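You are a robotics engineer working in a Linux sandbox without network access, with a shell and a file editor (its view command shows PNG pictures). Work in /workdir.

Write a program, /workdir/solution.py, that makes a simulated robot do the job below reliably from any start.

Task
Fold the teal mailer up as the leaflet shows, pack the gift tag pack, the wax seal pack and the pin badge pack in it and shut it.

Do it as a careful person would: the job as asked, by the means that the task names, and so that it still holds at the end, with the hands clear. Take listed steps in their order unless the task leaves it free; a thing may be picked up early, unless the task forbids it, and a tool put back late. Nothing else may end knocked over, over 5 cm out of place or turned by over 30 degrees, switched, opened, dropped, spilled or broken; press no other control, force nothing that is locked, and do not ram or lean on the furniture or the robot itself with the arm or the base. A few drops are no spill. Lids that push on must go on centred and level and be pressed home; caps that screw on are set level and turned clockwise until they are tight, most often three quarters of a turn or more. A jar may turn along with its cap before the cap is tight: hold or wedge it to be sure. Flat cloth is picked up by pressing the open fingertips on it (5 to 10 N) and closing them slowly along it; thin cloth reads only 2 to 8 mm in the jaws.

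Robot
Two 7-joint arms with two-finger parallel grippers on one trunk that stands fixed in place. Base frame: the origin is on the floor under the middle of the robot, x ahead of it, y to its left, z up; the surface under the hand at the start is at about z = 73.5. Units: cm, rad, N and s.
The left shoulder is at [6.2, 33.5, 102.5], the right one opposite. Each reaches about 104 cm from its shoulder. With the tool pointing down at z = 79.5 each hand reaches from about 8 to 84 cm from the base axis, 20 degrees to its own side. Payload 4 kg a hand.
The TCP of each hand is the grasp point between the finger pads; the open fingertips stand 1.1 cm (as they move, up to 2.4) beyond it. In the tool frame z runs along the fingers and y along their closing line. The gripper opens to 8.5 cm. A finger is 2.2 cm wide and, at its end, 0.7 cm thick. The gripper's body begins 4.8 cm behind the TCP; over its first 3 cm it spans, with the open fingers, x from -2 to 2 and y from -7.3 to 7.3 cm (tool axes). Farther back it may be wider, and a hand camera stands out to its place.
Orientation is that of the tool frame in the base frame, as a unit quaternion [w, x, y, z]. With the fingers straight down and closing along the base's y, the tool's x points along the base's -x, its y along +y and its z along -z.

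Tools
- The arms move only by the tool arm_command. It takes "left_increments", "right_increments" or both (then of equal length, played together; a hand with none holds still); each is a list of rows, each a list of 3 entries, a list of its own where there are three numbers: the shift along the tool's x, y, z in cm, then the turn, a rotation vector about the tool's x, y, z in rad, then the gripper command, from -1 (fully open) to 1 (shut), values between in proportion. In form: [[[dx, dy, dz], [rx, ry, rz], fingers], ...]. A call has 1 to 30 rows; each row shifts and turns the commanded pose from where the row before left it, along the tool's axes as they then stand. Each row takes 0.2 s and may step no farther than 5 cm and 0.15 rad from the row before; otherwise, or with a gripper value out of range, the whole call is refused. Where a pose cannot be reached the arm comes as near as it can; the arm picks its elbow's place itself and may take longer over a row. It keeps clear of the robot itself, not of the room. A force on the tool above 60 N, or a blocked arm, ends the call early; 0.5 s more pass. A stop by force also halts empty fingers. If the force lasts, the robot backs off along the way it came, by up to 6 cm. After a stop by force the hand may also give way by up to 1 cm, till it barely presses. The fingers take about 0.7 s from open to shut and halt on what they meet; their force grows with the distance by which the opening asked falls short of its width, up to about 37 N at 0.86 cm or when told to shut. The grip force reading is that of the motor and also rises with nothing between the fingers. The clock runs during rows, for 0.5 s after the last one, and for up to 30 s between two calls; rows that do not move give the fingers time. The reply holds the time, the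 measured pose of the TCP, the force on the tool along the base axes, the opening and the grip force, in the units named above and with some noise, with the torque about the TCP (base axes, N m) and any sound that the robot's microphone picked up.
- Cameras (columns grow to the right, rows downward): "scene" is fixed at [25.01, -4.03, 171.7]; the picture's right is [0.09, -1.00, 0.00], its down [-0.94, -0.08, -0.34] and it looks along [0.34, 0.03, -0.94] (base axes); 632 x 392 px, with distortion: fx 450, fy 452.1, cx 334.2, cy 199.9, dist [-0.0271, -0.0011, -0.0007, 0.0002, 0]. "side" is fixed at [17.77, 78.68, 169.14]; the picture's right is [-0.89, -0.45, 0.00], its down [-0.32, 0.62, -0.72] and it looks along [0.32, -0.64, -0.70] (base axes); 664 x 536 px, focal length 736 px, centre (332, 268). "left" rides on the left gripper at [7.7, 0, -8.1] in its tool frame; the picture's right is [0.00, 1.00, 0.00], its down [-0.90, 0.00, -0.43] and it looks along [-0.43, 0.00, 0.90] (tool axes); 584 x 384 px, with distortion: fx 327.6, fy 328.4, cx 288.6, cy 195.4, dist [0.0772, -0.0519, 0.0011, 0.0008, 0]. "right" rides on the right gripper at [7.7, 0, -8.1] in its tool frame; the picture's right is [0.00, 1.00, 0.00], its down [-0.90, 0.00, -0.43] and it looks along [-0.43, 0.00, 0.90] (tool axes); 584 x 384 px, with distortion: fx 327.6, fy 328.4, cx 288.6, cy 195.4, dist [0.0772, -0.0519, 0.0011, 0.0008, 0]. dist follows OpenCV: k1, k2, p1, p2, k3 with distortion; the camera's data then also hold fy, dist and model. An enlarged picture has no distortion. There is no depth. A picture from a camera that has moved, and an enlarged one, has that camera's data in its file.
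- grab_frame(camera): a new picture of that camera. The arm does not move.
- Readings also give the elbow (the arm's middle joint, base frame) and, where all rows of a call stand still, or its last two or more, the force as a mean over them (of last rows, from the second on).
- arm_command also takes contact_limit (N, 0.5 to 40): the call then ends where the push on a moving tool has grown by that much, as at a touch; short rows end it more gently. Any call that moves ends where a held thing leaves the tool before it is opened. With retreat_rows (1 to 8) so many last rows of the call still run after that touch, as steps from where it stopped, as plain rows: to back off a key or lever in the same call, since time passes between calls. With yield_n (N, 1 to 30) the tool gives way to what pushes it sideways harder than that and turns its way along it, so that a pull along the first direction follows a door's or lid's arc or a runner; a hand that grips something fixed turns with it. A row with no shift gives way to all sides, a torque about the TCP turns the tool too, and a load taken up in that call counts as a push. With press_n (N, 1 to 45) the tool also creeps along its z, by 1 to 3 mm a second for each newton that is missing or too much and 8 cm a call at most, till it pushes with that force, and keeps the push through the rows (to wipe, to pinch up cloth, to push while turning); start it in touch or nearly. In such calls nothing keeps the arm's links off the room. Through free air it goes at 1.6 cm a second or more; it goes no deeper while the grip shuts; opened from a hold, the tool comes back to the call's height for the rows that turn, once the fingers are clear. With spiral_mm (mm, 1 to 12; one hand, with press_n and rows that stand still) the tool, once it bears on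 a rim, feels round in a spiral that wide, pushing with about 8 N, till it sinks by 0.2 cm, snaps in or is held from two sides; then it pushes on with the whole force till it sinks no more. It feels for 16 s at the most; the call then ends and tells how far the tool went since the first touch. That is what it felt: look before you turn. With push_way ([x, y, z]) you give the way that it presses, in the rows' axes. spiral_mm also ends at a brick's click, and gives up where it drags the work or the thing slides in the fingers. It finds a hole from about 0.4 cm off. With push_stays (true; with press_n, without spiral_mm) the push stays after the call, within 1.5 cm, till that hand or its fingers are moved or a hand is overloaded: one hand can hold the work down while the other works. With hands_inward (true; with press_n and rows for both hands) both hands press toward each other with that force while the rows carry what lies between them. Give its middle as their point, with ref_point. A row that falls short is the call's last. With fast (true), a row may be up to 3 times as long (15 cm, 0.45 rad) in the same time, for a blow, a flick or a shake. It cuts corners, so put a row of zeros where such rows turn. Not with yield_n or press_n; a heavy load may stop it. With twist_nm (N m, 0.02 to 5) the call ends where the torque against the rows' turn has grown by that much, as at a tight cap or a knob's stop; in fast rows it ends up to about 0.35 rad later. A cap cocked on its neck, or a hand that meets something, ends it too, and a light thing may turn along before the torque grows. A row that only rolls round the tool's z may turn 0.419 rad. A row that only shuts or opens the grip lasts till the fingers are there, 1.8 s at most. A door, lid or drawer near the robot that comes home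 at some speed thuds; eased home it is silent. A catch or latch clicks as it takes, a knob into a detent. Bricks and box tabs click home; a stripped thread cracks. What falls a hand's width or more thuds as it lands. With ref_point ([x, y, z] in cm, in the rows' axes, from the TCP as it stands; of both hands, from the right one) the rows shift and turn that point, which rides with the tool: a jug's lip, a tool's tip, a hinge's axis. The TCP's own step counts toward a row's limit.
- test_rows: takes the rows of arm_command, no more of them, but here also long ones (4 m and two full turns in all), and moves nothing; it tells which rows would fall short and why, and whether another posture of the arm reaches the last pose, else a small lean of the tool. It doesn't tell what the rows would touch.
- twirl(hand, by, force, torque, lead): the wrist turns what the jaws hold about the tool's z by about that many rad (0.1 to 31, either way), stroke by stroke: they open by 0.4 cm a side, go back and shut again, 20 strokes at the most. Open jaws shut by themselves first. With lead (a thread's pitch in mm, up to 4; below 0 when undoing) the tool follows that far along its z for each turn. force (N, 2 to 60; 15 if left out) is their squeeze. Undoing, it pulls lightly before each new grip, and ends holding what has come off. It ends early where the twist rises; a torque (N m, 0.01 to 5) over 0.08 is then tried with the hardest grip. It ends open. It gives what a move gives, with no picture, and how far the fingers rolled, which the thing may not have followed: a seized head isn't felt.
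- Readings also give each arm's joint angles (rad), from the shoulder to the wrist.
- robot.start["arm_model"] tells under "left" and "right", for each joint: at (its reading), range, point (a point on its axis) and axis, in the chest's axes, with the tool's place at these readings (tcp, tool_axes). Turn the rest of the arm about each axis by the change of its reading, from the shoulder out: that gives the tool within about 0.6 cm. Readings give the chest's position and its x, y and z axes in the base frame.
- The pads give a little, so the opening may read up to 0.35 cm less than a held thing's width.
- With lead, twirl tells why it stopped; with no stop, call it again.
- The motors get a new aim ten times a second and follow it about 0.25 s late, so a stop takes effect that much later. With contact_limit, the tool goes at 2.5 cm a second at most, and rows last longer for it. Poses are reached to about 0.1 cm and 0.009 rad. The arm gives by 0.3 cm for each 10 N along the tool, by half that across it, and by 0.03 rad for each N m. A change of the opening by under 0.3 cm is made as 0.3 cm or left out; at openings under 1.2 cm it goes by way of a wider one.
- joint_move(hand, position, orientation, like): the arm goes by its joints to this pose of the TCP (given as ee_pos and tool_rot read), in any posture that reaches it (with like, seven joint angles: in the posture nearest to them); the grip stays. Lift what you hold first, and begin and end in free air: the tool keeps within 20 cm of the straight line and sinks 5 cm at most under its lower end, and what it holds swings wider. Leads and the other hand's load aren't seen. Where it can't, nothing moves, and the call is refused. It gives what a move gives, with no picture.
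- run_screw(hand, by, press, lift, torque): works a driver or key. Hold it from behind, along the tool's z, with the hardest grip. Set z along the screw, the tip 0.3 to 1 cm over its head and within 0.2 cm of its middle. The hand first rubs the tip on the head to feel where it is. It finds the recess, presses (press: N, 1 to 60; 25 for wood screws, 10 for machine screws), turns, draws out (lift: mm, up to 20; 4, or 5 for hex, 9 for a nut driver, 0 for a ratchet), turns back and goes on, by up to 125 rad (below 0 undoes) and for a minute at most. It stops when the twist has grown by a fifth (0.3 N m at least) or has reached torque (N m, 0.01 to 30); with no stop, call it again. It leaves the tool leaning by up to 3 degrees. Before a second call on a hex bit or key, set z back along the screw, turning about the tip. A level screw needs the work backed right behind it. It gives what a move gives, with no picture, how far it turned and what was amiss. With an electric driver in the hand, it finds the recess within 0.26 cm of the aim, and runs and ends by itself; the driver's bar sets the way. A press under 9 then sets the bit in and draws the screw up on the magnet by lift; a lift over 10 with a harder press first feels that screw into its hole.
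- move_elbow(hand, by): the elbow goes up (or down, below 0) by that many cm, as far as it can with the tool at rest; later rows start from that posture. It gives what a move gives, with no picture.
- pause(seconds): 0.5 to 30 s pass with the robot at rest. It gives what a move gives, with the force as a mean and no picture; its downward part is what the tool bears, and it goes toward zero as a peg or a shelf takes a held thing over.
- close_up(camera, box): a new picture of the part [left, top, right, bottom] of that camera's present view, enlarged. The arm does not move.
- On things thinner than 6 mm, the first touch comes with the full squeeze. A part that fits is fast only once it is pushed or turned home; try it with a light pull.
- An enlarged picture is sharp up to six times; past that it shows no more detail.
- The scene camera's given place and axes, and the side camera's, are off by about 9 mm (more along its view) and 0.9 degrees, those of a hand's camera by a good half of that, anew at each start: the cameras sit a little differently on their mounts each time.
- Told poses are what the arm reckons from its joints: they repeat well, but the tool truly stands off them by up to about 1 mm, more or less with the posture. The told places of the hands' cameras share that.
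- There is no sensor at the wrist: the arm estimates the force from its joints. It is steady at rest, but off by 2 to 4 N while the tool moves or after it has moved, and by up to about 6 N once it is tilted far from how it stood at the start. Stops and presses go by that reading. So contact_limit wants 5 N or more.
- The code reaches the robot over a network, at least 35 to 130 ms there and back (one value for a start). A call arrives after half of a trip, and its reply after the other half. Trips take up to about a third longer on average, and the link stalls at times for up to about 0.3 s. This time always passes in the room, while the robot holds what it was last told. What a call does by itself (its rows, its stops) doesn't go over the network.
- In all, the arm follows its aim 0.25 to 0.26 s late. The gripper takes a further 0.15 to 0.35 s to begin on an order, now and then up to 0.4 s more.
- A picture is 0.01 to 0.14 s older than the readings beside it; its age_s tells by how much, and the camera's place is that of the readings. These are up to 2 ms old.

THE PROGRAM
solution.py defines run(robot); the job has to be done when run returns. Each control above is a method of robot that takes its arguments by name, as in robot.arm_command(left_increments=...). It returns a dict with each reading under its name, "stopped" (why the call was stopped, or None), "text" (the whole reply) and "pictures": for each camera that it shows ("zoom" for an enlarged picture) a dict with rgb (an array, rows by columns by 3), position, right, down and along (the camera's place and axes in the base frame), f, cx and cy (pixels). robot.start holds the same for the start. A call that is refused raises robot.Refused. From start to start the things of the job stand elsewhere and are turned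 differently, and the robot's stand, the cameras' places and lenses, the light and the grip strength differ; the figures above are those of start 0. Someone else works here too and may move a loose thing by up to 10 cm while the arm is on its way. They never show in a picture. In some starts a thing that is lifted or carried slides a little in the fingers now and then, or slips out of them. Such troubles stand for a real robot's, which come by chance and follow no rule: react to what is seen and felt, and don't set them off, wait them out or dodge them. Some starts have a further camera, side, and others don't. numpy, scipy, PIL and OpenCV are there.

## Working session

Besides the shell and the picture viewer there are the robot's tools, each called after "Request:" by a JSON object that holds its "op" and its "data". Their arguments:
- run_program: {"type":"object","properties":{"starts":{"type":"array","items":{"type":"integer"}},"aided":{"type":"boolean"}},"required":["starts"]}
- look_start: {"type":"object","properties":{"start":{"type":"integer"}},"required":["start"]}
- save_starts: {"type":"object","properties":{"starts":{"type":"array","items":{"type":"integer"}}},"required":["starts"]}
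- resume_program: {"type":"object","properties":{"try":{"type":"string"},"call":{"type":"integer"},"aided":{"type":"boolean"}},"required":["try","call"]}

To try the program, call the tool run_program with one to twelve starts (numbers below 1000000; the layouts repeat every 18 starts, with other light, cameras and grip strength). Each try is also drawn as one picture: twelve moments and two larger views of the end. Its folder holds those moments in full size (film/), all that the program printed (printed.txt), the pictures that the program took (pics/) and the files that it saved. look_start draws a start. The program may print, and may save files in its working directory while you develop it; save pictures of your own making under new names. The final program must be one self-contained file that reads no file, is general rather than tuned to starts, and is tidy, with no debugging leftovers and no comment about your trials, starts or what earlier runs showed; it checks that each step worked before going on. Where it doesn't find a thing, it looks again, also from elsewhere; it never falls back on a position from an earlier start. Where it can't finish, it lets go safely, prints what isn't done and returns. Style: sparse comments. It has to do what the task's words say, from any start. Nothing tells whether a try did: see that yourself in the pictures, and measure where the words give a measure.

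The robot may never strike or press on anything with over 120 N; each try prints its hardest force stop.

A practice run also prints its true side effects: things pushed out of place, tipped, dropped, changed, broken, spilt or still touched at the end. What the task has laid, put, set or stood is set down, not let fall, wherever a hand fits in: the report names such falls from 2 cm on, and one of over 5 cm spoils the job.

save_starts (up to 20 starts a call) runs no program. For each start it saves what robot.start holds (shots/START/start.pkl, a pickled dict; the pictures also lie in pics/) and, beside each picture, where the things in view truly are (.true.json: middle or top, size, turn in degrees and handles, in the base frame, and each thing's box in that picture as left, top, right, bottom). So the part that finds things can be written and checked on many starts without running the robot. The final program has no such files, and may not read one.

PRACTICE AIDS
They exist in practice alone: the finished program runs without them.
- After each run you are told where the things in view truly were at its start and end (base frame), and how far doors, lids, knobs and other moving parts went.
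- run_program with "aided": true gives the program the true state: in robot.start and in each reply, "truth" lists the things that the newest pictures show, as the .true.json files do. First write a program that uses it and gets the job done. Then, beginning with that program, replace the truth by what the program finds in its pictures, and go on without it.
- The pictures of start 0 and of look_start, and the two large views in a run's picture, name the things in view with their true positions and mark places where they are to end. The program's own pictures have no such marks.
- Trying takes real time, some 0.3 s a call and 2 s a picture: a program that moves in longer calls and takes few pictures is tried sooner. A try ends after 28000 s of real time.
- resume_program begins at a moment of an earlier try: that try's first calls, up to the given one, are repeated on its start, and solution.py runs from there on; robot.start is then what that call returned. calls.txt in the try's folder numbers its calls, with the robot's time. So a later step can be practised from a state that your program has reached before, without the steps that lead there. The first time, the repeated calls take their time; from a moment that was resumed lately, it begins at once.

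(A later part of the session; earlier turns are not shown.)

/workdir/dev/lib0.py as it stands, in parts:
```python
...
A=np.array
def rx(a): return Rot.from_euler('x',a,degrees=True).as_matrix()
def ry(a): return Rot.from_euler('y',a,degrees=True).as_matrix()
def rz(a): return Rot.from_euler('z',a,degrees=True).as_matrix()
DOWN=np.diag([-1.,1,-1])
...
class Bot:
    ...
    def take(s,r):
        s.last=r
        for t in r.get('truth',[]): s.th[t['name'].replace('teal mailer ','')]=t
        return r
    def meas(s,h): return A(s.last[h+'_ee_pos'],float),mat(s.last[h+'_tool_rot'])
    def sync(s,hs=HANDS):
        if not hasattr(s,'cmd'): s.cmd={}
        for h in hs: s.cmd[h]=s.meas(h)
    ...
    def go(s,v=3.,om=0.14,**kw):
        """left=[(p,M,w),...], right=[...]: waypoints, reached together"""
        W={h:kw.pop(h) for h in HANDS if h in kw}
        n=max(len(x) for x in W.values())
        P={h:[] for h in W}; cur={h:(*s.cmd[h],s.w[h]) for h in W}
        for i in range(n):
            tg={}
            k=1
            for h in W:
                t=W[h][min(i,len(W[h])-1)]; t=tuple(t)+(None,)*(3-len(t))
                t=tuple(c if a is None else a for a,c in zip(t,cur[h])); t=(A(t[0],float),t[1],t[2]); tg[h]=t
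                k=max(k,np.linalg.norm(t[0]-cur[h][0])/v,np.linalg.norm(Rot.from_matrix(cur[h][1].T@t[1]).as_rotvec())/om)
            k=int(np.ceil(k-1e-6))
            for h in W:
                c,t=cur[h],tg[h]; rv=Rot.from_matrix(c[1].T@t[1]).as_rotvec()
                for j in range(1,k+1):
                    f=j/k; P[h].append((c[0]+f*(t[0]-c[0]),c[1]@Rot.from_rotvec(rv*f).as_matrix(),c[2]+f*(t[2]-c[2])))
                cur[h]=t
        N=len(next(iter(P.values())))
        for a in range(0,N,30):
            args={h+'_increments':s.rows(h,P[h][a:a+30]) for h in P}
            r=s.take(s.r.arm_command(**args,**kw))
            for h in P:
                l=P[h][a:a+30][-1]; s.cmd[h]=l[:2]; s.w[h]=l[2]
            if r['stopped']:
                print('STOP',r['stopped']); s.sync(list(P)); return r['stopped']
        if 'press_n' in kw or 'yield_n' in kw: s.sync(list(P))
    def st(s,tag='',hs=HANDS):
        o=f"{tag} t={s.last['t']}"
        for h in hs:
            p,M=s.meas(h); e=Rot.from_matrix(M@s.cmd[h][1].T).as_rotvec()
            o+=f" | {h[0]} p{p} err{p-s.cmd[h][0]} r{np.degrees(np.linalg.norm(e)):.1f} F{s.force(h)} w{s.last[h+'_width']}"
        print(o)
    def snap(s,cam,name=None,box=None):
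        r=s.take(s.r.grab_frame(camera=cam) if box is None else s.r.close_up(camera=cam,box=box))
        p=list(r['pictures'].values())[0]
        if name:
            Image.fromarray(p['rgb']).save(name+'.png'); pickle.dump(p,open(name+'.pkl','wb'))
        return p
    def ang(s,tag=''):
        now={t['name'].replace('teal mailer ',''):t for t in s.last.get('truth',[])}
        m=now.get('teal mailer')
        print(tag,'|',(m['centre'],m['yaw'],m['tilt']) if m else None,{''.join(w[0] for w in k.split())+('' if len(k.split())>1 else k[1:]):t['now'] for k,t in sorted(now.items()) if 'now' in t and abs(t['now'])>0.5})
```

View /workdir/v/a.png

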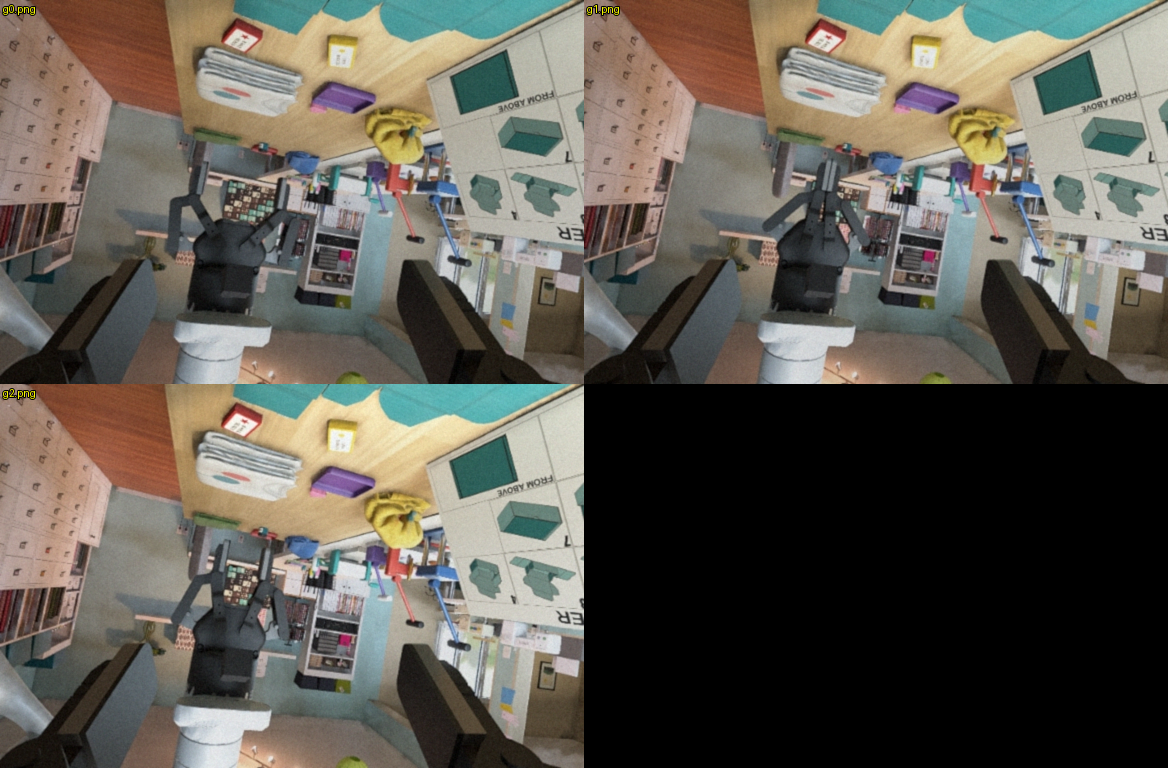

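```bash
cd /workdir && python3 - <<'E'
import pickle,numpy as np
from scipy.spatial.transform import Rotation as R
np.set_printoptions(precision=2,suppress=True,linewidth=170)
for s in range(18):
    d=pickle.load(open(f'shots/{s}/start.pkl','rb'))
    print(s,d['chest position'],d['left_ee_pos'],d['right_ee_pos'],np.array(d['left_joint angles']),np.array(d['right_joint angles']),list(d['pictures'])[3:], d['pictures']['scene']['position'])
E
python3 -c "
import pkgutil; print(sorted(m.name for m in pkgutil.iter_modules() if 'site-packages' in str(getattr(m.module_finder,'path',''))))"
```

```text
0 [-0.0, 0.0, 102.5] [53.9, 6.82, 107.42] [44.14, -31.69, 105.03] [ 0.32  0.61 -0.39  0.95  0.22  1.61  2.51] [-0.88  0.65 -1.59  1.61  0.65  1.55  2.41] ['side'] [ 25.01  -4.03 171.7 ]
1 [-0.01, -0.0, 102.47] [51.99, 15.84, 100.74] [50.01, -21.33, 105.96] [ 0.    0.53 -0.59  1.37  0.29  1.33  2.54] [-0.33  0.52 -0.98  1.36  0.43  1.49  2.51] ['side'] [ 32.88   3.26 170.97]
2 [0.01, -0.01, 102.47] [53.53, 9.75, 98.17] [50.68, -36.98, 103.89] [ 0.17  0.63 -0.52  1.27  0.3   1.32  2.46] [ 0.52  0.44  0.94  1.48 -0.35  1.4  -2.71] ['side'] [ 45.39 -30.2  173.12]
3 [-0.0, 0.01, 102.47] [51.54, 17.11, 102.64] [49.13, -23.44, 100.86] [-0.07  0.52 -0.68  1.35  0.33  1.39  2.54] [-0.44  0.56 -1.07  1.53  0.5   1.35  2.47] ['side'] [ 26.71  -8.7  171.06]
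4 [0.0, 0.0, 102.48] [47.51, 26.4, 104.22] [51.22, -18.21, 98.44] [-0.52  0.45 -1.03  1.52  0.39  1.39  2.61] [-0.18  0.58 -0.83  1.46  0.43  1.29  2.46] ['side'] [ 36.28  -7.94 175.27]
5 [0.0, -0.0, 102.48] [51.21, 18.14, 100.71] [50.59, -19.9, 98.26] [-0.16  0.55 -0.8   1.42  0.39  1.34  2.49] [-0.25  0.57 -0.88  1.51  0.45  1.27  2.46] ['side'] [ 25.06   3.61 211.19]
6 [-0.01, 0.0, 102.49] [48.11, 25.33, 101.64] [50.68, -19.61, 100.59] [-0.13  0.35 -0.42  1.57  0.15  1.26  2.82] [-0.24  0.55 -0.88  1.45  0.43  1.34  2.48] ['side'] [ 53.69 -11.89 171.06]
7 [0.01, -0.0, 102.47] [53.9, 7.09, 105.75] [51.33, -36.0, 98.75] [ 0.25  0.63 -0.51  1.01  0.29  1.57  2.46] [ 0.69  0.66  1.3   1.58 -0.64  1.4  -2.46] ['side'] [ 45.8  -21.55 172.15]
8 [-0.0, -0.0, 102.49] [51.41, 17.68, 98.24] [46.92, -27.42, 106.85] [-0.27  0.68 -1.07  1.45  0.6   1.36  2.31] [-0.67  0.57 -1.37  1.47  0.56  1.55  2.46] ['side'] [ 37.57  -6.5  176.67]
9 [-0.01, 0.01, 102.47] [45.04, 9.2, 103.67] [51.68, -35.49, 98.53] [ 0.24  0.41 -0.46  1.42  0.18  1.36  2.44] [ 0.51  0.49  0.87  1.57 -0.39  1.26 -2.72] ['side'] [ 44.39 -27.67 169.6 ]
10 [0.01, -0.01, 102.49] [52.53, 13.84, 102.06] [54.39, -31.15, 96.91] [ 0.    0.58 -0.69  1.28  0.36  1.41  2.47] [-0.56  0.73 -1.1   1.46  0.65  1.35  2.56] ['side'] [ 33.37 -19.66 174.36]
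11 [-0.01, -0.01, 102.49] [49.48, 22.4, 104.96] [42.24, -18.13, 106.48] [-0.14  0.4  -0.57  1.42  0.21  1.39  2.71] [-0.23  0.29 -0.82  1.55  0.21  1.39  2.53] ['side'] [ 36.47  -5.09 175.79]
12 [-0.01, -0.0, 102.47] [52.25, 15.02, 102.5] [46.14, -28.77, 105.64] [ 0.09  0.51 -0.48  1.3   0.23  1.38  2.58] [-0.74  0.61 -1.46  1.53  0.61  1.54  2.43] ['side'] [ 48.51 -15.61 169.56]
13 [0.0, -0.02, 102.49] [50.78, 19.38, 100.84] [43.26, -15.59, 105.79] [-0.13  0.49 -0.67  1.44  0.31  1.31  2.58] [-0.11  0.34 -0.76  1.51  0.23  1.39  2.48] ['side'] [ 45.58 -17.97 172.87]
14 [-0.0, -0.0, 102.5] [50.11, 21.2, 100.63] [54.37, -31.24, 98.86] [-0.15  0.46 -0.63  1.49  0.28  1.28  2.63] [-0.55  0.69 -1.08  1.42  0.61  1.38  2.61] ['side'] [ 44.61  -4.91 177.6 ]
15 [0.01, -0.0, 102.5] [44.42, 11.86, 105.17] [50.56, -19.83, 102.16] [ 0.02  0.4  -0.73  1.44  0.27  1.4   2.39] [-0.27  0.55 -0.93  1.42  0.44  1.39  2.48] ['side'] [ 40.1  -14.02 173.24]
16 [0.0, 0.01, 102.49] [49.95, 21.48, 105.95] [49.31, -22.92, 105.57] [-0.04  0.39 -0.45  1.37  0.16  1.42  2.74] [-0.45  0.57 -1.17  1.41  0.52  1.5   2.45] ['side'] [ 28.7    3.83 171.68]
17 [0.02, -0.0, 102.48] [52.2, 14.91, 99.21] [55.87, -28.45, 97.82] [ 0.07  0.54 -0.5   1.38  0.26  1.29  2.56] [-0.47  0.75 -1.09  1.38  0.66  1.4   2.54] ['side'] [ 33.37 -13.68 168.25]
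['OpenGL', 'PIL', 'absl', 'etils', 'fsspec', 'glfw', 'importlib_resources', 'mujoco', 'numpy', 'scipy', 'typing_extensions', 'zipp']
```

```bash
cd /workdir && python3 - <<'E'
import re
s=open('dev/lib0.py').read()
s=s.replace("        s.last=r\n","        s.tr=r.get('truth',[])\n        if 't' in r or not hasattr(s,'last'): s.last=r\n")
s=s.replace("for t in s.last.get('truth',[])}","for t in s.tr}")
s+='''
def tipoff(w):
    a=np.arcsin(np.clip((3.7-(8.5-w)/2)/5.749,-1,1))
    return 1.1+5.749*np.cos(a)-4.4
class Box:
    def __init__(s,x,y,yaw,z=73.5): s.o=A([x,y,z]); s.M=rz(yaw)
    def P(s,p): return s.o+s.M@A(p,float)
    def T(s,p,M,w=0):
        "fingertip middle at p, tool frame M, both in the box frame"
        M=s.M@M; return (s.P(p)-M[:,2]*tipoff(w),M,w)
    def inv(s,p): return s.M.T@(A(p)-s.o)
def truebox(b):
    m=b.th['teal mailer']; return Box(m['centre'][0],m['centre'][1],m['yaw']+90)
'''
open('dev/lib0.py','w').write(s)
E
cat > dev/e.py <<'E'
def run(robot):
    b=Bot(robot)
    B=truebox(b)
    ML=rx(-25)@DOWN; MR=DOWN
    b.go(left=[B.T([2,6,20],ML),B.T([2,6,2],ML)],right=[B.T([-14.5,-5,20],MR),B.T([-14,-5,1.5],MR)])
    b.st('a'); print(len(b.tr))
    b.go(right=[B.T([-14,-5,-0.5],MR)],v=0.1,contact_limit=5)
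    b.st('touch',['right']); print(b.last['text'][-300:])
    b.go(right=[(None,)]*3); b.st('hold',['right'])
    b.go(right=[B.T([-14,-5,0.08],MR)]); b.st('up',['right'])
    b.go(left=[B.T([2,6,-0.5],ML)],v=0.1,contact_limit=10)
    b.st('touch',['left'])
    b.go(left=[(None,)]*3,press_n=15,push_stays=True)
    b.st('press',['left'])
    for x in (-13.3,-13.2,-13.1,-13.0):
        b.go(right=[B.T([x,-5,0.08],MR)],v=0.3); b.st(f'x{x}'); b.ang()
    def arc(a,r=6.0): 
        a=np.radians(a); return B.T([-5.9-r*np.cos(a)-1.1,-5,0.08+r*np.sin(a)*0.9],MR)
    b.go(right=[arc(a) for a in range(2,31,2)],v=0.3); b.st('30'); b.ang()
    b.snap('side','a1'); b.ang()
E
cat dev/lib0.py dev/e.py > solution.py; python3 -c "import mujoco; print(mujoco.__version__)"; for g in egl osmesa; do MUJOCO_GL=$g python3 -c "
import mujoco
m=mujoco.MjModel.from_xml_string('<mujoco><worldbody><geom size=\"1\"/></worldbody></mujoco>');r=mujoco.Renderer(m);print('ok $g')" 2>&1 | tail -1; done
```

```text
3.10.0
AttributeError: 'NoneType' object has no attribute 'eglQueryString'
AttributeError: 'NoneType' object has no attribute 'glGetError'
```

Request:
{"op": "run_program", "data": {"starts": [0], "aided": true}}

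```text
start 0: the program ran to its end; ended at 23 s after 12 calls; force stops 0; side effects: order box is still touched; picture: runs/005_start0/film.png
truly, at the start (base frame, cm): teal mailer middle [56.6, -6.4, 73.6], turned -92.0 degrees; gift tag pack middle [48.7, 21.3, 74.3], turned 104.0 degrees; teal mailer inside top [57.0, -6.5, 73.8], turned -92.0 degrees; wax seal pack middle [52.8, -34.2, 74.3], turned -104.0 degrees; pin badge pack middle [69.5, -28.7, 74.3], turned -68.0 degrees; teal mailer left outer wall middle [57.0, 6.1, 73.6], turned to -0.0 degrees (shut 90.0, open 0.0); teal mailer left wall top middle [57.2, 9.5, 73.6], turned to 0.0 degrees (shut 90.0, open 0.0); teal mailer right inner wall middle [55.9, -25.8, 73.6], turned to 0.0 degrees (shut 90.0, open 0.0); teal mailer left front ear middle [48.1, 5.5, 73.6], turned to -0.0 degrees (shut 90.0, open 0.0); teal mailer right front ear middle [47.3, -17.7, 73.6], turned to -0.0 degrees (shut 90.0, open 0.0); teal mailer left inner wall middle [57.3, 13.0, 73.6], turned to 0.0 degrees (shut 90.0, open 0.0); teal mailer right wall top middle [56.1, -22.4, 73.6], turned to 0.0 degrees (shut 90.0, open 0.0); folded white t-shirt middle [57.1, -50.9, 78.7], turned -90.0 degrees; teal mailer left back ear middle [65.9, 4.9, 73.6], turned to 0.0 degrees (shut 90.0, open 0.0); teal mailer right outer wall middle [56.2, -18.9, 73.6], turned to -0.0 degrees (shut 90.0, open 0.0); teal mailer front wall middle [47.6, -6.1, 73.6], turned to 0.0 degrees (shut 90.0, open 0.0)
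truly, at the end (base frame, cm): teal mailer middle [56.8, -6.6, 73.6], turned -92.0 degrees; gift tag pack middle [48.7, 21.3, 74.3], turned 104.0 degrees; teal mailer inside top [57.2, -6.7, 73.8], turned -92.0 degrees; pin badge pack middle [69.5, -28.7, 74.3], turned -68.0 degrees; teal mailer left outer wall middle [57.2, 5.8, 73.7], turned to 0.0 degrees (shut 90.0, open 0.0); teal mailer front wall middle [47.8, -6.4, 73.7], turned to 0.3 degrees (shut 90.0, open 0.0); teal mailer left back ear middle [66.1, 4.7, 73.7], turned to 0.0 degrees (shut 90.0, open 0.0); teal mailer right front ear middle [47.5, -18.0, 73.7], turned to 0.0 degrees (shut 90.0, open 0.0); teal mailer left wall top middle [57.3, 9.3, 73.7], turned to -0.0 degrees (shut 90.0, open 0.0); teal mailer back wall middle [65.8, -6.9, 73.7], turned to 0.0 degrees (shut 90.0, open 0.0); teal mailer left front ear middle [48.2, 5.3, 73.7], turned to 0.0 degrees (shut 90.0, open 0.0); teal mailer left inner wall middle [57.4, 12.8, 73.7], turned to -0.0 degrees (shut 90.0, open 0.0); teal mailer right outer wall middle [56.4, -19.1, 73.7], turned to 0.0 degrees (shut 90.0, open 0.0); teal mailer left lid wing middle [75.1, 3.3, 73.7], turned to 0.0 degrees (shut 90.0, open 0.0); teal mailer lid middle [74.7, -7.2, 73.7], turned to -0.0 degrees (shut 90.0, open 0.0); teal mailer right wall top middle [56.3, -22.6, 73.7], turned to 0.0 degrees (shut 90.0, open 0.0)
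truly, parts that move: teal mailer left outer wall turns from 90 (shut) to 0 (open) degrees: -0 at the start, -0 to -0 on the way, 0 at the end; teal mailer left wall top turns from 90 (shut) to 0 (open) degrees: 0 at the start, 0 to 0 on the way, -0 at the end; teal mailer right inner wall turns from 90 (shut) to 0 (open) degrees: 0 at the start, 0 to 0 on the way, 0 at the end; teal mailer left front ear turns from 90 (shut) to 0 (open) degrees: -0 at the start, -0 to -0 on the way, 0 at the end; teal mailer right front ear turns from 90 (shut) to 0 (open) degrees: -0 at the start, -0 to -0 on the way, 0 at the end; teal mailer left inner wall turns from 90 (shut) to 0 (open) degrees: 0 at the start, 0 to 0 on the way, -0 at the end; teal mailer right wall top turns from 90 (shut) to 0 (open) degrees: 0 at the start, 0 to 0 on the way, 0 at the end; teal mailer left back ear turns from 90 (shut) to 0 (open) degrees: 0 at the start, 0 to 0 on the way, 0 at the end
a t=3.6 | l p[58.96  0.5  77.71] err[ 0.12 -0.05  0.01] r0.2 F[ 0.5 -1.6 -1.2] w0.0 | r p[ 42.41 -10.91  77.37] err[-0.02 -0.   -0.05] r0.2 F[0.1 0.4 1.1] w0.0
16
STOP stopped in row 20 (right hand): the force on the tool changed by as much as was asked; the commanded pose now lies on the row's line, as far along as the tool got
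touch t=8.1 | r p[ 42.41 -10.97  75.89] err[0. 0. 0.] r0.0 F[0.4 2.4 0.7] w0.0
about the tool's z of: [6.283, -1.571]
chest position: [-0.0, 0.0, 102.5]
chest axes: [[1.0, 0.0, 0.0], [0.0, 1.0, 0.0], [0.0, 0.0, 1.0]]
stopped in row 20 (right hand): the force on the tool changed by as much as was asked; the commanded pose now lies on the row's line, as far along as the tool got
hold t=9.2 | r p[ 42.43 -10.96  75.89] err[0.02 0.01 0.  ] r0.0 F[0.6 2.4 0. ] w0.0
up t=9.9 | r p[ 42.41 -10.83  76.02] err[-0.02  0.08  0.02] r0.2 F[ 0.3  1.1 -0.7] w0.0
STOP stopped in row 24 (left hand): the force on the tool changed by as much as was asked; the commanded pose now lies on the row's line, as far along as the tool got
touch t=15.3 | l p[58.91  0.44 76.14] err[0. 0. 0.] r0.0 F[ 0.  -1.3  0.9] w0.0
press t=16.4 | l p[59.06  0.26 76.03] err[0. 0. 0.] r0.0 F[-2.8  4.  13.7] w0.0
x-13.3 t=17.6 | l p[59.06  0.26 76.03] err[0. 0. 0.] r0.0 F[-3.   4.3 13.8] w0.0 | r p[ 43.12 -10.84  76.  ] err[-0.01  0.09 -0.  ] r0.2 F[-1.5  1.  -0.5] w0.0
 | ([56.8, -6.6, 73.6], -92.0, 0) {}
x-13.2 t=18.3 | l p[59.06  0.25 76.03] err[ 0.   -0.01  0.  ] r0.0 F[-2.9  4.2 13.9] w0.0 | r p[ 43.17 -10.82  76.04] err[-0.06  0.12  0.04] r0.2 F[-1.5  0.5 -1.2] w0.0
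 | ([56.8, -6.6, 73.6], -92.0, 0) {}
x-13.1 t=19.0 | l p[59.06  0.25 76.03] err[ 0.   -0.01  0.  ] r0.0 F[-2.9  4.2 13.9] w0.0 | r p[ 43.25 -10.92  76.04] err[-0.08  0.02  0.04] r0.2 F[-0.7  0.2 -1. ] w0.0
 | ([56.8, -6.6, 73.6], -92.0, 0) {}
x-13.0 t=19.8 | l p[59.07  0.25 76.03] err[ 0.01 -0.01  0.  ] r0.0 F[-2.8  4.1 13.9] w0.0 | r p[ 43.31 -10.88  76.05] err[-0.12  0.06  0.05] r0.2 F[-0.8  0.5 -0.6] w0.0
 | ([56.8, -6.6, 73.6], -92.0, 0) {}
30 t=23.3 | l p[59.08  0.22 76.03] err[ 0.02 -0.04  0.  ] r0.0 F[-2.9  4.2 13.8] w0.0 | r p[ 44.19 -10.86  78.73] err[-0.05  0.11  0.03] r0.3 F[-0.4  0.9 -1.1] w0.0
 | ([56.8, -6.6, 73.6], -92.0, 0) {}
 | ([56.8, -6.6, 73.6], -92.0, 0) {}
```

```bash
cd /workdir; d=$(ls -d runs/*/ | tail -1); head -c 2500 $d/printed.txt
```

```text
a t=3.6 | l p[58.96  0.5  77.71] err[ 0.12 -0.05  0.01] r0.2 F[ 0.5 -1.6 -1.2] w0.0 | r p[ 42.41 -10.91  77.37] err[-0.02 -0.   -0.05] r0.2 F[0.1 0.4 1.1] w0.0
16
STOP stopped in row 20 (right hand): the force on the tool changed by as much as was asked; the commanded pose now lies on the row's line, as far along as the tool got
touch t=8.1 | r p[ 42.41 -10.97  75.89] err[0. 0. 0.] r0.0 F[0.4 2.4 0.7] w0.0
about the tool's z of: [6.283, -1.571]
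chest position: [-0.0, 0.0, 102.5]
chest axes: [[1.0, 0.0, 0.0], [0.0, 1.0, 0.0], [0.0, 0.0, 1.0]]
stopped in row 20 (right hand): the force on the tool changed by as much as was asked; the commanded pose now lies on the row's line, as far along as the tool got
hold t=9.2 | r p[ 42.43 -10.96  75.89] err[0.02 0.01 0.  ] r0.0 F[0.6 2.4 0. ] w0.0
up t=9.9 | r p[ 42.41 -10.83  76.02] err[-0.02  0.08  0.02] r0.2 F[ 0.3  1.1 -0.7] w0.0
STOP stopped in row 24 (left hand): the force on the tool changed by as much as was asked; the commanded pose now lies on the row's line, as far along as the tool got
touch t=15.3 | l p[58.91  0.44 76.14] err[0. 0. 0.] r0.0 F[ 0.  -1.3  0.9] w0.0
press t=16.4 | l p[59.06  0.26 76.03] err[0. 0. 0.] r0.0 F[-2.8  4.  13.7] w0.0
x-13.3 t=17.6 | l p[59.06  0.26 76.03] err[0. 0. 0.] r0.0 F[-3.   4.3 13.8] w0.0 | r p[ 43.12 -10.84  76.  ] err[-0.01  0.09 -0.  ] r0.2 F[-1.5  1.  -0.5] w0.0
 | ([56.8, -6.6, 73.6], -92.0, 0) {}
x-13.2 t=18.3 | l p[59.06  0.25 76.03] err[ 0.   -0.01  0.  ] r0.0 F[-2.9  4.2 13.9] w0.0 | r p[ 43.17 -10.82  76.04] err[-0.06  0.12  0.04] r0.2 F[-1.5  0.5 -1.2] w0.0
 | ([56.8, -6.6, 73.6], -92.0, 0) {}
x-13.1 t=19.0 | l p[59.06  0.25 76.03] err[ 0.   -0.01  0.  ] r0.0 F[-2.9  4.2 13.9] w0.0 | r p[ 43.25 -10.92  76.04] err[-0.08  0.02  0.04] r0.2 F[-0.7  0.2 -1. ] w0.0
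 | ([56.8, -6.6, 73.6], -92.0, 0) {}
x-13.0 t=19.8 | l p[59.07  0.25 76.03] err[ 0.01 -0.01  0.  ] r0.0 F[-2.8  4.1 13.9] w0.0 | r p[ 43.31 -10.88  76.05] err[-0.12  0.06  0.05] r0.2 F[-0.8  0.5 -0.6] w0.0
 | ([56.8, -6.6, 73.6], -92.0, 0) {}
30 t=23.3 | l p[59.08  0.22 76.03] err[ 0.02 -0.04  0.  ] r0.0 F[-2.9  4.2 13.8] w0.0 | r p[ 44.19 -10.86  78.73] err[-0.05  0.11  0.03] r0.3 F[-0.4  0.9 -1.1] w0.0
 | ([56.8, -6.6, 73.6], -92.0, 0) {}
 | ([56.8, -6.6, 73.6], -92.0, 0) {}
```

```bash
cd /workdir && cat >> dev/lib0.py <<'E'
import builtins
_log=open('log.txt','w')
def print(*a,**k):
    builtins.print(*a,**k,file=_log); _log.flush()
E
sed -i "s/print('STOP',r\['stopped'\])/print('STOP',r['stopped'][:70])/" dev/lib0.py
cat > dev/e.py <<'E'
def run(robot):
    b=Bot(robot)
    B=truebox(b)
    ML=rx(-25)@DOWN; MR=DOWN
    b.go(left=[B.T([3,8,20],ML),B.T([3,8,0.9],ML)],right=[B.T([-14.5,-5,20],MR),B.T([-13.6,-5,0.1],MR)],v=4)
    b.go(left=[(None,)]*2,press_n=15,push_stays=True)
    B=truebox(b); b.st('press'); b.ang()
    def arc(a,r=6.0,dz=0): 
        a=np.radians(a); return B.T([-5.9-r*np.cos(a)-1.1,-5,0.06+r*np.sin(a)+dz],MR)
    b.go(right=[arc(0,5.8)],v=0.4); b.st('pre'); b.ang()
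    b.go(right=[arc(a,5.8) for a in (3,6,10,15,20)]); b.st('20'); b.ang()
    b.go(right=[arc(a,5.8) for a in (25,30,35,40,45,50)]); b.st('50'); b.ang()
    b.go(right=[B.T([-9.5,-5,4],MR),B.T([-7.2,-5,4],MR)],v=1); b.st('90'); b.ang()
    b.go(right=[B.T([-13.5,-5,3],MR)],v=2); b.ang('rel')
    b.take(robot.pause(seconds=2)); b.ang('rel')
    b.snap('side','a1')
E
cat dev/lib0.py dev/e.py > solution.py
cat > L <<'E'
#!/bin/bash
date; d=$(ls -d /workdir/runs/*/ | tail -1); echo $d; cat $d/log.txt
E
chmod +x L
```

```text
(no output)
```

Request:
{"op": "run_program", "data": {"starts": [0], "aided": true}}

```text
start 0: the program ran to its end; ended at 14 s after 9 calls; force stops 0; side effects: order box is still touched; picture: runs/006_start0/film.png
truly, at the start (base frame, cm): teal mailer middle [56.6, -6.4, 73.6], turned -92.0 degrees; gift tag pack middle [48.7, 21.3, 74.3], turned 104.0 degrees; teal mailer inside top [57.0, -6.5, 73.8], turned -92.0 degrees; wax seal pack middle [52.8, -34.2, 74.3], turned -104.0 degrees; pin badge pack middle [69.5, -28.7, 74.3], turned -68.0 degrees; teal mailer left outer wall middle [57.0, 6.1, 73.6], turned to -0.0 degrees (shut 90.0, open 0.0); teal mailer left wall top middle [57.2, 9.5, 73.6], turned to 0.0 degrees (shut 90.0, open 0.0); teal mailer right inner wall middle [55.9, -25.8, 73.6], turned to 0.0 degrees (shut 90.0, open 0.0); teal mailer left front ear middle [48.1, 5.5, 73.6], turned to -0.0 degrees (shut 90.0, open 0.0); teal mailer right front ear middle [47.3, -17.7, 73.6], turned to -0.0 degrees (shut 90.0, open 0.0); teal mailer left inner wall middle [57.3, 13.0, 73.6], turned to 0.0 degrees (shut 90.0, open 0.0); teal mailer right wall top middle [56.1, -22.4, 73.6], turned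 to 0.0 degrees (shut 90.0, open 0.0); folded white t-shirt middle [57.1, -50.9, 78.7], turned -90.0 degrees; teal mailer left back ear middle [65.9, 4.9, 73.6], turned to 0.0 degrees (shut 90.0, open 0.0); teal mailer right outer wall middle [56.2, -18.9, 73.6], turned to -0.0 degrees (shut 90.0, open 0.0); teal mailer front wall middle [47.6, -6.1, 73.6], turned to 0.0 degrees (shut 90.0, open 0.0)
truly, at the end (base frame, cm): teal mailer middle [57.0, -6.8, 73.6], turned -91.0 degrees; gift tag pack middle [48.7, 21.3, 74.3], turned 104.0 degrees; teal mailer inside top [57.4, -6.8, 73.8], turned -91.0 degrees; wax seal pack middle [52.8, -34.2, 74.3], turned -104.0 degrees; pin badge pack middle [69.5, -28.7, 74.3], turned -68.0 degrees; teal mailer left outer wall middle [57.2, 5.7, 73.7], turned to 0.0 degrees (shut 90.0, open 0.0); teal mailer left back ear middle [66.1, 4.6, 73.7], turned to 0.0 degrees (shut 90.0, open 0.0); teal mailer left wall top middle [57.3, 9.1, 73.7], turned to -0.0 degrees (shut 90.0, open 0.0); teal mailer front wall middle [48.0, -6.7, 73.7], turned to 1.2 degrees (shut 90.0, open 0.0); teal mailer right front ear middle [47.9, -18.3, 73.7], turned to 0.0 degrees (shut 90.0, open 0.0); teal mailer back wall middle [66.1, -7.0, 73.6], turned to 0.0 degrees (shut 90.0, open 0.0); teal mailer left inner wall middle [57.3, 12.6, 73.7], turned to -0.0 degrees (shut 90.0, open 0.0); teal mailer left front ear middle [48.3, 4.9, 73.7], turned to 0.0 degrees (shut 90.0, open 0.0); teal mailer left lid wing middle [75.2, 3.4, 73.7], turned to 0.0 degrees (shut 90.0, open 0.0); teal mailer right outer wall middle [56.8, -19.3, 73.7], turned to 0.0 degrees (shut 90.0, open 0.0); teal mailer lid middle [75.0, -7.1, 73.7], turned to -0.0 degrees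 (shut 90.0, open 0.0)
truly, parts that move: teal mailer left outer wall turns from 90 (shut) to 0 (open) degrees: -0 at the start, -0 to -0 on the way, 0 at the end; teal mailer left wall top turns from 90 (shut) to 0 (open) degrees: 0 at the start, 0 to 0 on the way, -0 at the end; teal mailer right inner wall turns from 90 (shut) to 0 (open) degrees: 0 at the start, 0 to 0 on the way, 0 at the end; teal mailer left front ear turns from 90 (shut) to 0 (open) degrees: -0 at the start, -0 to -0 on the way, 0 at the end; teal mailer right front ear turns from 90 (shut) to 0 (open) degrees: -0 at the start, -0 to -0 on the way, 0 at the end; teal mailer left inner wall turns from 90 (shut) to 0 (open) degrees: 0 at the start, 0 to 0 on the way, -0 at the end; teal mailer right wall top turns from 90 (shut) to 0 (open) degrees: 0 at the start, 0 to 0 on the way, -0 at the end; teal mailer left back ear turns from 90 (shut) to 0 (open) degrees: 0 at the start, 0 to 0 on the way, 0 at the end
```

```bash
/workdir/L
```

```text
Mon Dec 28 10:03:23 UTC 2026
/workdir/runs/006_start0/
press t=3.9 | l p[60.03  2.1  76.07] err[0. 0. 0.] r0.0 F[-0.5  2.2  8. ] w0.0 | r p[ 42.74 -10.98  75.95] err[-0.09 -0.06 -0.07] r0.1 F[-1.   0.1  1. ] w0.0
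 | ([56.7, -6.6, 73.6], -92.0, 0) {}
pre t=5.0 | l p[60.16  1.93 76.02] err[ 0.13 -0.17 -0.05] r0.3 F[-1.6  3.8 12.8] w0.0 | r p[ 43.55 -11.21  75.95] err[-0.18 -0.06 -0.03] r0.2 F[-4.3  1.3  0.4] w0.0
 | ([56.9, -6.8, 73.6], -91.0, 0) {}
20 t=6.5 | l p[60.18  1.89 76.01] err[ 0.15 -0.21 -0.06] r0.3 F[-1.4  4.4 14.4] w0.0 | r p[ 44.04 -11.18  77.99] err[-0.04 -0.02  0.02] r0.2 F[-1.2 -0.7  0.2] w0.0
 | ([57.0, -6.8, 73.6], -91.0, 0) {'fw': 1.2}
50 t=8.3 | l p[60.18  1.89 76.01] err[ 0.15 -0.21 -0.06] r0.3 F[-1.3  4.4 14.5] w0.0 | r p[ 45.7  -11.22  80.47] err[-0.1   0.    0.04] r0.1 F[-0.6  0.2 -1.4] w0.0
 | ([57.0, -6.8, 73.6], -91.0, 0) {'fw': 1.2}
90 t=9.8 | l p[60.18  1.89 76.01] err[ 0.15 -0.21 -0.06] r0.3 F[-1.4  4.4 14.6] w0.0 | r p[ 49.21 -11.39  79.88] err[-0.12 -0.04 -0.04] r0.1 F[-0.9  0.5  0.4] w0.0
 | ([57.0, -6.8, 73.6], -91.0, 0) {'fw': 1.2}
rel | ([57.0, -6.8, 73.6], -91.0, 0) {'fw': 1.2}
rel | ([57.0, -6.8, 73.6], -91.0, 0) {'fw': 1.2}
```

```bash
cd /workdir && cat > dev/e.py <<'E'
def run(robot):
    b=Bot(robot)
    B=truebox(b)
    ML=DOWN; MR=DOWN
    b.go(left=[B.T([4,5,20],ML,8.5),B.T([4,5,0.5],ML,8.5)],right=[B.T([-14.5,-6,20],MR),B.T([-13.8,-6,0.3],MR)],v=4)
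    b.go(left=[(None,)]*4,press_n=20,push_stays=True)
    b.st('press'); b.ang()
    for tilt,pre,slope,h in ((0,0.3,0.5,1.0),(0,0.5,0.3,1.5)):
        B=truebox(b); e=-12.1-1.1
        b.go(right=[B.T([e-0.5,-6,0.02],MR),B.T([e+pre,-6,0.02],MR)],v=1); b.st('pre'); b.ang()
        b.go(right=[B.T([e+pre+slope*h*0.3,-6,0.3*h],MR)],v=1); b.st('up1',['right']); b.ang()
        b.go(right=[B.T([e+pre+slope*h,-6,h],MR)],v=1); b.st('up',['right']); b.ang()
        b.go(right=[B.T([e-1,-6,h],MR)]); b.ang('rel')
    # drag over the edge
    B=truebox(b)
    MR=ry(-25)@DOWN
    b.go(right=[B.T([-14,-6,3],DOWN),B.T([-23,-6,3],MR)])
    p=b.meas('left')[0]; b.sync(['left'])
    b.go(left=[(p-[8.5,0,0],)],v=1.5,press_n=12,push_stays=True); b.st('drag'); b.ang()
    B=truebox(b)
    def tip(a,r=4.6):
        M=ry(-25+min(a,140)*25/140)@DOWN
        a=np.radians(a); return B.T([-5.9-r*np.cos(a)-1.0,-6,r*np.sin(a)],M)
    b.go(right=[B.T([-15,-6,-1.8],MR),B.T([-12.6,-6,-1.8],MR)]); b.st('under'); b.ang()
    b.go(right=[B.T([-11.5,-6,0.5],MR)],v=1); b.st('up',['right']); b.ang()
    b.go(right=[B.T([-10.3,-6,2],MR)],v=1); b.st('up',['right']); b.ang()
    b.snap('side','a1')
E
cat dev/lib0.py dev/e.py > solution.py
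```

```text
(no output)
```

Request:
{"op": "run_program", "data": {"starts": [0], "aided": true}}

```text
start 0: the program ran to its end; ended at 18 s after 16 calls; force stops 0; side effects: order box is still touched; order box front is still touched; order box left side is still touched; picture: runs/007_start0/film.png
truly, at the start (base frame, cm): teal mailer middle [56.6, -6.4, 73.6], turned -92.0 degrees; gift tag pack middle [48.7, 21.3, 74.3], turned 104.0 degrees; teal mailer inside top [57.0, -6.5, 73.8], turned -92.0 degrees; wax seal pack middle [52.8, -34.2, 74.3], turned -104.0 degrees; pin badge pack middle [69.5, -28.7, 74.3], turned -68.0 degrees; teal mailer left outer wall middle [57.0, 6.1, 73.6], turned to -0.0 degrees (shut 90.0, open 0.0); teal mailer left wall top middle [57.2, 9.5, 73.6], turned to 0.0 degrees (shut 90.0, open 0.0); teal mailer right inner wall middle [55.9, -25.8, 73.6], turned to 0.0 degrees (shut 90.0, open 0.0); teal mailer left front ear middle [48.1, 5.5, 73.6], turned to -0.0 degrees (shut 90.0, open 0.0); teal mailer right front ear middle [47.3, -17.7, 73.6], turned to -0.0 degrees (shut 90.0, open 0.0); teal mailer left inner wall middle [57.3, 13.0, 73.6], turned to 0.0 degrees (shut 90.0, open 0.0); teal mailer right wall top middle [56.1, -22.4, 73.6], turned to 0.0 degrees (shut 90.0, open 0.0); folded white t-shirt middle [57.1, -50.9, 78.7], turned -90.0 degrees; teal mailer left back ear middle [65.9, 4.9, 73.6], turned to 0.0 degrees (shut 90.0, open 0.0); teal mailer right outer wall middle [56.2, -18.9, 73.6], turned to -0.0 degrees (shut 90.0, open 0.0); teal mailer front wall middle [47.6, -6.1, 73.6], turned to 0.0 degrees (shut 90.0, open 0.0)
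truly, at the end (base frame, cm): teal mailer middle [50.1, -7.0, 73.7], turned -87.0 degrees; gift tag pack middle [48.7, 21.3, 74.3], turned 104.0 degrees; teal mailer inside top [50.5, -7.0, 73.8], turned -87.0 degrees; wax seal pack middle [52.8, -34.2, 74.3], turned -104.0 degrees; pin badge pack middle [69.5, -28.7, 74.3], turned -68.0 degrees; teal mailer front wall middle [41.7, -7.4, 75.5], turned to 36.7 degrees (shut 90.0, open 0.0); teal mailer right front ear middle [42.3, -19.0, 75.5], turned to 0.0 degrees (shut 90.0, open 0.0); teal mailer left outer wall middle [49.5, 5.5, 73.6], turned to -0.0 degrees (shut 90.0, open 0.0); teal mailer back wall middle [59.2, -6.6, 73.6], turned to 0.0 degrees (shut 90.0, open 0.0); teal mailer left back ear middle [58.5, 5.0, 73.7], turned to 0.0 degrees (shut 90.0, open 0.0); teal mailer left wall top middle [49.4, 9.0, 73.7], turned to 0.0 degrees (shut 90.0, open 0.0); teal mailer left front ear middle [41.3, 4.2, 75.5], turned to 0.0 degrees (shut 90.0, open 0.0); teal mailer left inner wall middle [49.2, 12.4, 73.7], turned to 0.0 degrees (shut 90.0, open 0.0); teal mailer right outer wall middle [50.7, -19.5, 73.7], turned to 0.0 degrees (shut 90.0, open 0.0); teal mailer lid middle [68.0, -6.2, 73.7], turned to 0.0 degrees (shut 90.0, open 0.0); teal mailer left lid wing middle [67.6, 4.4, 73.7], turned to 0.0 degrees (shut 90.0, open 0.0)
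truly, parts that move: teal mailer left outer wall turns from 90 (shut) to 0 (open) degrees: -0 at the start, -0 to 0.1 on the way, -0 at the end; teal mailer left wall top turns from 90 (shut) to 0 (open) degrees: 0 at the start, 0 to 0 on the way, 0 at the end; teal mailer right inner wall turns from 90 (shut) to 0 (open) degrees: 0 at the start, 0 to 0 on the way, 0 at the end; teal mailer left front ear turns from 90 (shut) to 0 (open) degrees: -0 at the start, -0 to -0 on the way, 0 at the end; teal mailer right front ear turns from 90 (shut) to 0 (open) degrees: -0 at the start, -0 to -0 on the way, 0 at the end; teal mailer left inner wall turns from 90 (shut) to 0 (open) degrees: 0 at the start, 0 to 0 on the way, 0 at the end; teal mailer right wall top turns from 90 (shut) to 0 (open) degrees: 0 at the start, 0 to 0 on the way, 0 at the end; teal mailer left back ear turns from 90 (shut) to 0 (open) degrees: 0 at the start, 0 to 0 on the way, 0 at the end
```

```bash
/workdir/L
```

```text
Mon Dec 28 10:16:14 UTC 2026
/workdir/runs/007_start0/
press t=4.2 | l p[60.83 -1.68 74.85] err[0. 0. 0.] r0.0 F[-6.7  2.6 20.3] w8.55 | r p[ 42.53 -11.94  76.2 ] err[-0.07 -0.03 -0.02] r0.1 F[-0.3  0.5  0.6] w0.0
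 | ([56.6, -6.5, 73.6], -92.0, 0) {}
pre t=5.2 | l p[60.98 -1.72 74.84] err[ 0.15 -0.04 -0.01] r0.4 F[-4.2  1.2 18.6] w8.55 | r p[ 43.37 -12.1   75.92] err[-0.13 -0.05 -0.02] r0.3 F[-3.2 -0.5 -0.8] w0.0
 | ([56.8, -6.5, 73.6], -92.0, 0) {}
up1 t=5.9 | r p[ 43.45 -12.08  76.07] err[-0.2  -0.03 -0.15] r0.4 F[-3.2  0.  -1.1] w0.0
 | ([56.9, -6.6, 73.6], -92.0, 0) {'fw': 0.7}
up t=6.7 | r p[ 43.96 -12.1   76.91] err[-0.04 -0.04 -0.01] r0.2 F[-1.4  0.6  0.3] w0.0
 | ([56.9, -6.6, 73.6], -91.0, 0) {'fw': 1.3}
rel | ([56.9, -6.6, 73.6], -91.0, 0) {'fw': 1.3}
pre t=8.6 | l p[61.16 -1.67 74.85] err[0.33 0.01 0.  ] r0.7 F[-2.   0.4 19.7] w8.55 | r p[ 43.71 -12.48  75.89] err[-0.39 -0.1  -0.05] r0.5 F[-7.6  0.6  0.8] w0.0
 | ([57.1, -6.6, 73.6], -91.0, 0) {}
up1 t=9.3 | r p[ 43.85 -12.51  76.19] err[-0.38 -0.13 -0.18] r0.5 F[-6.3  0.6 -2.1] w0.0
 | ([57.2, -6.7, 73.6], -91.0, 0) {'fw': 1.8}
up t=10.2 | r p[ 44.5  -12.43  77.43] err[-0.05 -0.04  0.01] r0.3 F[-0.8 -0.7  0.1] w0.0
 | ([57.2, -6.7, 73.6], -90.0, 0) {'fw': 0.9}
rel | ([57.2, -6.7, 73.6], -90.0, 0) {'fw': 0.9}
drag t=14.9 | l p[52.91 -1.56 74.72] err[0. 0. 0.] r0.0 F[ 7.1 -0.4 11.1] w8.76 | r p[ 33.18 -12.69  78.71] err[0.   0.01 0.01] r0.2 F[-0.9 -0.6 -1.4] w0.0
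 | ([49.7, -6.8, 73.6], -90.0, 0) {'fw': 0.6}
under t=16.0 | l p[52.87 -1.58 74.7 ] err[-0.04 -0.02 -0.02] r0.1 F[ 6.4 -1.1 12.2] w8.76 | r p[ 36.08 -12.92  73.86] err[ 0.   -0.12 -0.04] r0.2 F[-1.1 -0.2 -0.6] w0.0
 | ([49.6, -6.8, 73.6], -90.0, 0) {'fw': 0.6}
up t=17.2 | r p[ 36.85 -12.99  76.  ] err[-0.33 -0.19 -0.2 ] r0.6 F[-6.8 -2.9 -3.3] w0.0
 | ([49.9, -6.9, 73.7], -88.0, 1) {'bw': 0.8, 'fw': 17.5}
up t=18.1 | r p[ 38.03 -12.94  77.56] err[-0.35 -0.14 -0.14] r0.5 F[-7.3 -3.  -1.2] w0.0
 | ([50.1, -7.0, 73.7], -87.0, 0) {'fw': 36.6}
```

```bash
cd /workdir && cat > dev/e.py <<'E'
def run(robot):
    b=Bot(robot)
    b.snap('side')
    B=truebox(b); b.ang()
    def tip(a,r=4.8):
        M=ry(-25+np.clip((a-40)/100,0,1)*25)@DOWN
        a=np.radians(a); return B.T([-5.9-r*np.cos(a)-1.0,-6,r*np.sin(a)],M)
    b.go(right=[B.T([-12.5,-6,0.5],ry(-25)@DOWN)]); b.st('rel',['right']); b.ang('rel')
    b.go(right=[tip(15),tip(30),tip(45)],v=1); b.st('45',['right']); b.ang()
    b.go(right=[tip(60)],v=1); b.st('60',['right']); b.ang()
    b.go(right=[tip(30)],v=1); b.st('rel',['right']); b.ang('rel')
    b.go(right=[tip(60),tip(75),tip(90)],v=1); b.st('90',['right']); b.ang()
    b.go(right=[tip(60),tip(45)],v=1); b.st('rel',['right']); b.ang('rel')
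    b.go(right=[tip(60),tip(90),tip(105),tip(120)],v=1); b.st('120',['right']); b.ang()
    b.go(right=[tip(90),tip(60)],v=1); b.st('rel',['right']); b.ang('rel')
    b.take(robot.pause(seconds=3)); b.ang('wait')
    b.go(right=[tip(90),tip(120),tip(135),tip(150)],v=1); b.st('150',['right']); b.ang()
    b.go(right=[tip(120),tip(90),tip(70)],v=1); b.st('rel',['right']); b.ang('rel')
    b.take(robot.pause(seconds=3)); b.ang('wait')
    b.snap('side','a1')
E
cat dev/lib0.py dev/e.py > solution.py
```

```text
(no output)
```

Request:
{"op": "resume_program", "data": {"try": "runs/007_start0", "call": 15, "aided": true}}

```text
start 0: the program ran to its end; ended at 42 s after 14 calls; force stops 0; side effects: order box is still touched; order box front is still touched; order box left side is still touched; picture: runs/008_start0/film.png
truly, at the start (base frame, cm): teal mailer middle [56.6, -6.4, 73.6], turned -92.0 degrees; gift tag pack middle [48.7, 21.3, 74.3], turned 104.0 degrees; teal mailer inside top [57.0, -6.5, 73.8], turned -92.0 degrees; wax seal pack middle [52.8, -34.2, 74.3], turned -104.0 degrees; pin badge pack middle [69.5, -28.7, 74.3], turned -68.0 degrees; teal mailer left outer wall middle [57.0, 6.1, 73.6], turned to -0.0 degrees (shut 90.0, open 0.0); teal mailer left wall top middle [57.2, 9.5, 73.6], turned to 0.0 degrees (shut 90.0, open 0.0); teal mailer right inner wall middle [55.9, -25.8, 73.6], turned to 0.0 degrees (shut 90.0, open 0.0); teal mailer left front ear middle [48.1, 5.5, 73.6], turned to -0.0 degrees (shut 90.0, open 0.0); teal mailer right front ear middle [47.3, -17.7, 73.6], turned to -0.0 degrees (shut 90.0, open 0.0); teal mailer left inner wall middle [57.3, 13.0, 73.6], turned to 0.0 degrees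 (shut 90.0, open 0.0); teal mailer right wall top middle [56.1, -22.4, 73.6], turned to 0.0 degrees (shut 90.0, open 0.0); folded white t-shirt middle [57.1, -50.9, 78.7], turned -90.0 degrees; teal mailer left back ear middle [65.9, 4.9, 73.6], turned to 0.0 degrees (shut 90.0, open 0.0); teal mailer right outer wall middle [56.2, -18.9, 73.6], turned to -0.0 degrees (shut 90.0, open 0.0); teal mailer front wall middle [47.6, -6.1, 73.6], turned to 0.0 degrees (shut 90.0, open 0.0)
truly, at the end (base frame, cm): teal mailer middle [50.4, -7.1, 73.6], turned -86.0 degrees; gift tag pack middle [48.7, 21.3, 74.3], turned 104.0 degrees; teal mailer inside top [50.8, -7.1, 73.8], turned -86.0 degrees; wax seal pack middle [52.8, -34.2, 74.3], turned -104.0 degrees; pin badge pack middle [69.5, -28.7, 74.3], turned -68.0 degrees; teal mailer front wall middle [43.5, -7.7, 76.6], turned to 72.1 degrees (shut 90.0, open 0.0); teal mailer right front ear middle [44.3, -19.3, 76.5], turned to -4.4 degrees (shut 90.0, open 0.0); teal mailer left outer wall middle [49.4, 5.3, 73.6], turned to -0.0 degrees (shut 90.0, open 0.0); teal mailer back wall middle [59.4, -6.4, 73.6], turned to 0.0 degrees (shut 90.0, open 0.0); teal mailer left back ear middle [58.4, 5.1, 73.7], turned to 0.0 degrees (shut 90.0, open 0.0); teal mailer left wall top middle [49.1, 8.8, 73.7], turned to 0.0 degrees (shut 90.0, open 0.0); teal mailer left front ear middle [42.5, 3.9, 76.5], turned to -4.4 degrees (shut 90.0, open 0.0); teal mailer right outer wall middle [51.4, -19.6, 73.7], turned to 0.0 degrees (shut 90.0, open 0.0); teal mailer left inner wall middle [48.9, 12.2, 73.7], turned to 0.0 degrees (shut 90.0, open 0.0); teal mailer right wall top middle [51.6, -23.1, 73.7], turned to -0.0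 degrees (shut 90.0, open 0.0); teal mailer lid middle [68.3, -5.7, 73.6], turned to -0.0 degrees (shut 90.0, open 0.0)
truly, parts that move: teal mailer left outer wall turns from 90 (shut) to 0 (open) degrees: -0 at the start, -0 to 0.1 on the way, -0 at the end; teal mailer left wall top turns from 90 (shut) to 0 (open) degrees: 0 at the start, 0 to 0 on the way, 0 at the end; teal mailer right inner wall turns from 90 (shut) to 0 (open) degrees: 0 at the start, 0 to 0 on the way, 0 at the end; teal mailer left front ear turns from 90 (shut) to 0 (open) degrees: -0 at the start, -14.7 to -0 on the way, -4.4 at the end; teal mailer right front ear turns from 90 (shut) to 0 (open) degrees: -0 at the start, -14.7 to -0 on the way, -4.4 at the end; teal mailer left inner wall turns from 90 (shut) to 0 (open) degrees: 0 at the start, 0 to 0 on the way, 0 at the end; teal mailer right wall top turns from 90 (shut) to 0 (open) degrees: 0 at the start, 0 to 0 on the way, -0 at the end; teal mailer left back ear turns from 90 (shut) to 0 (open) degrees: 0 at the start, 0 to 0 on the way, 0 at the end
```

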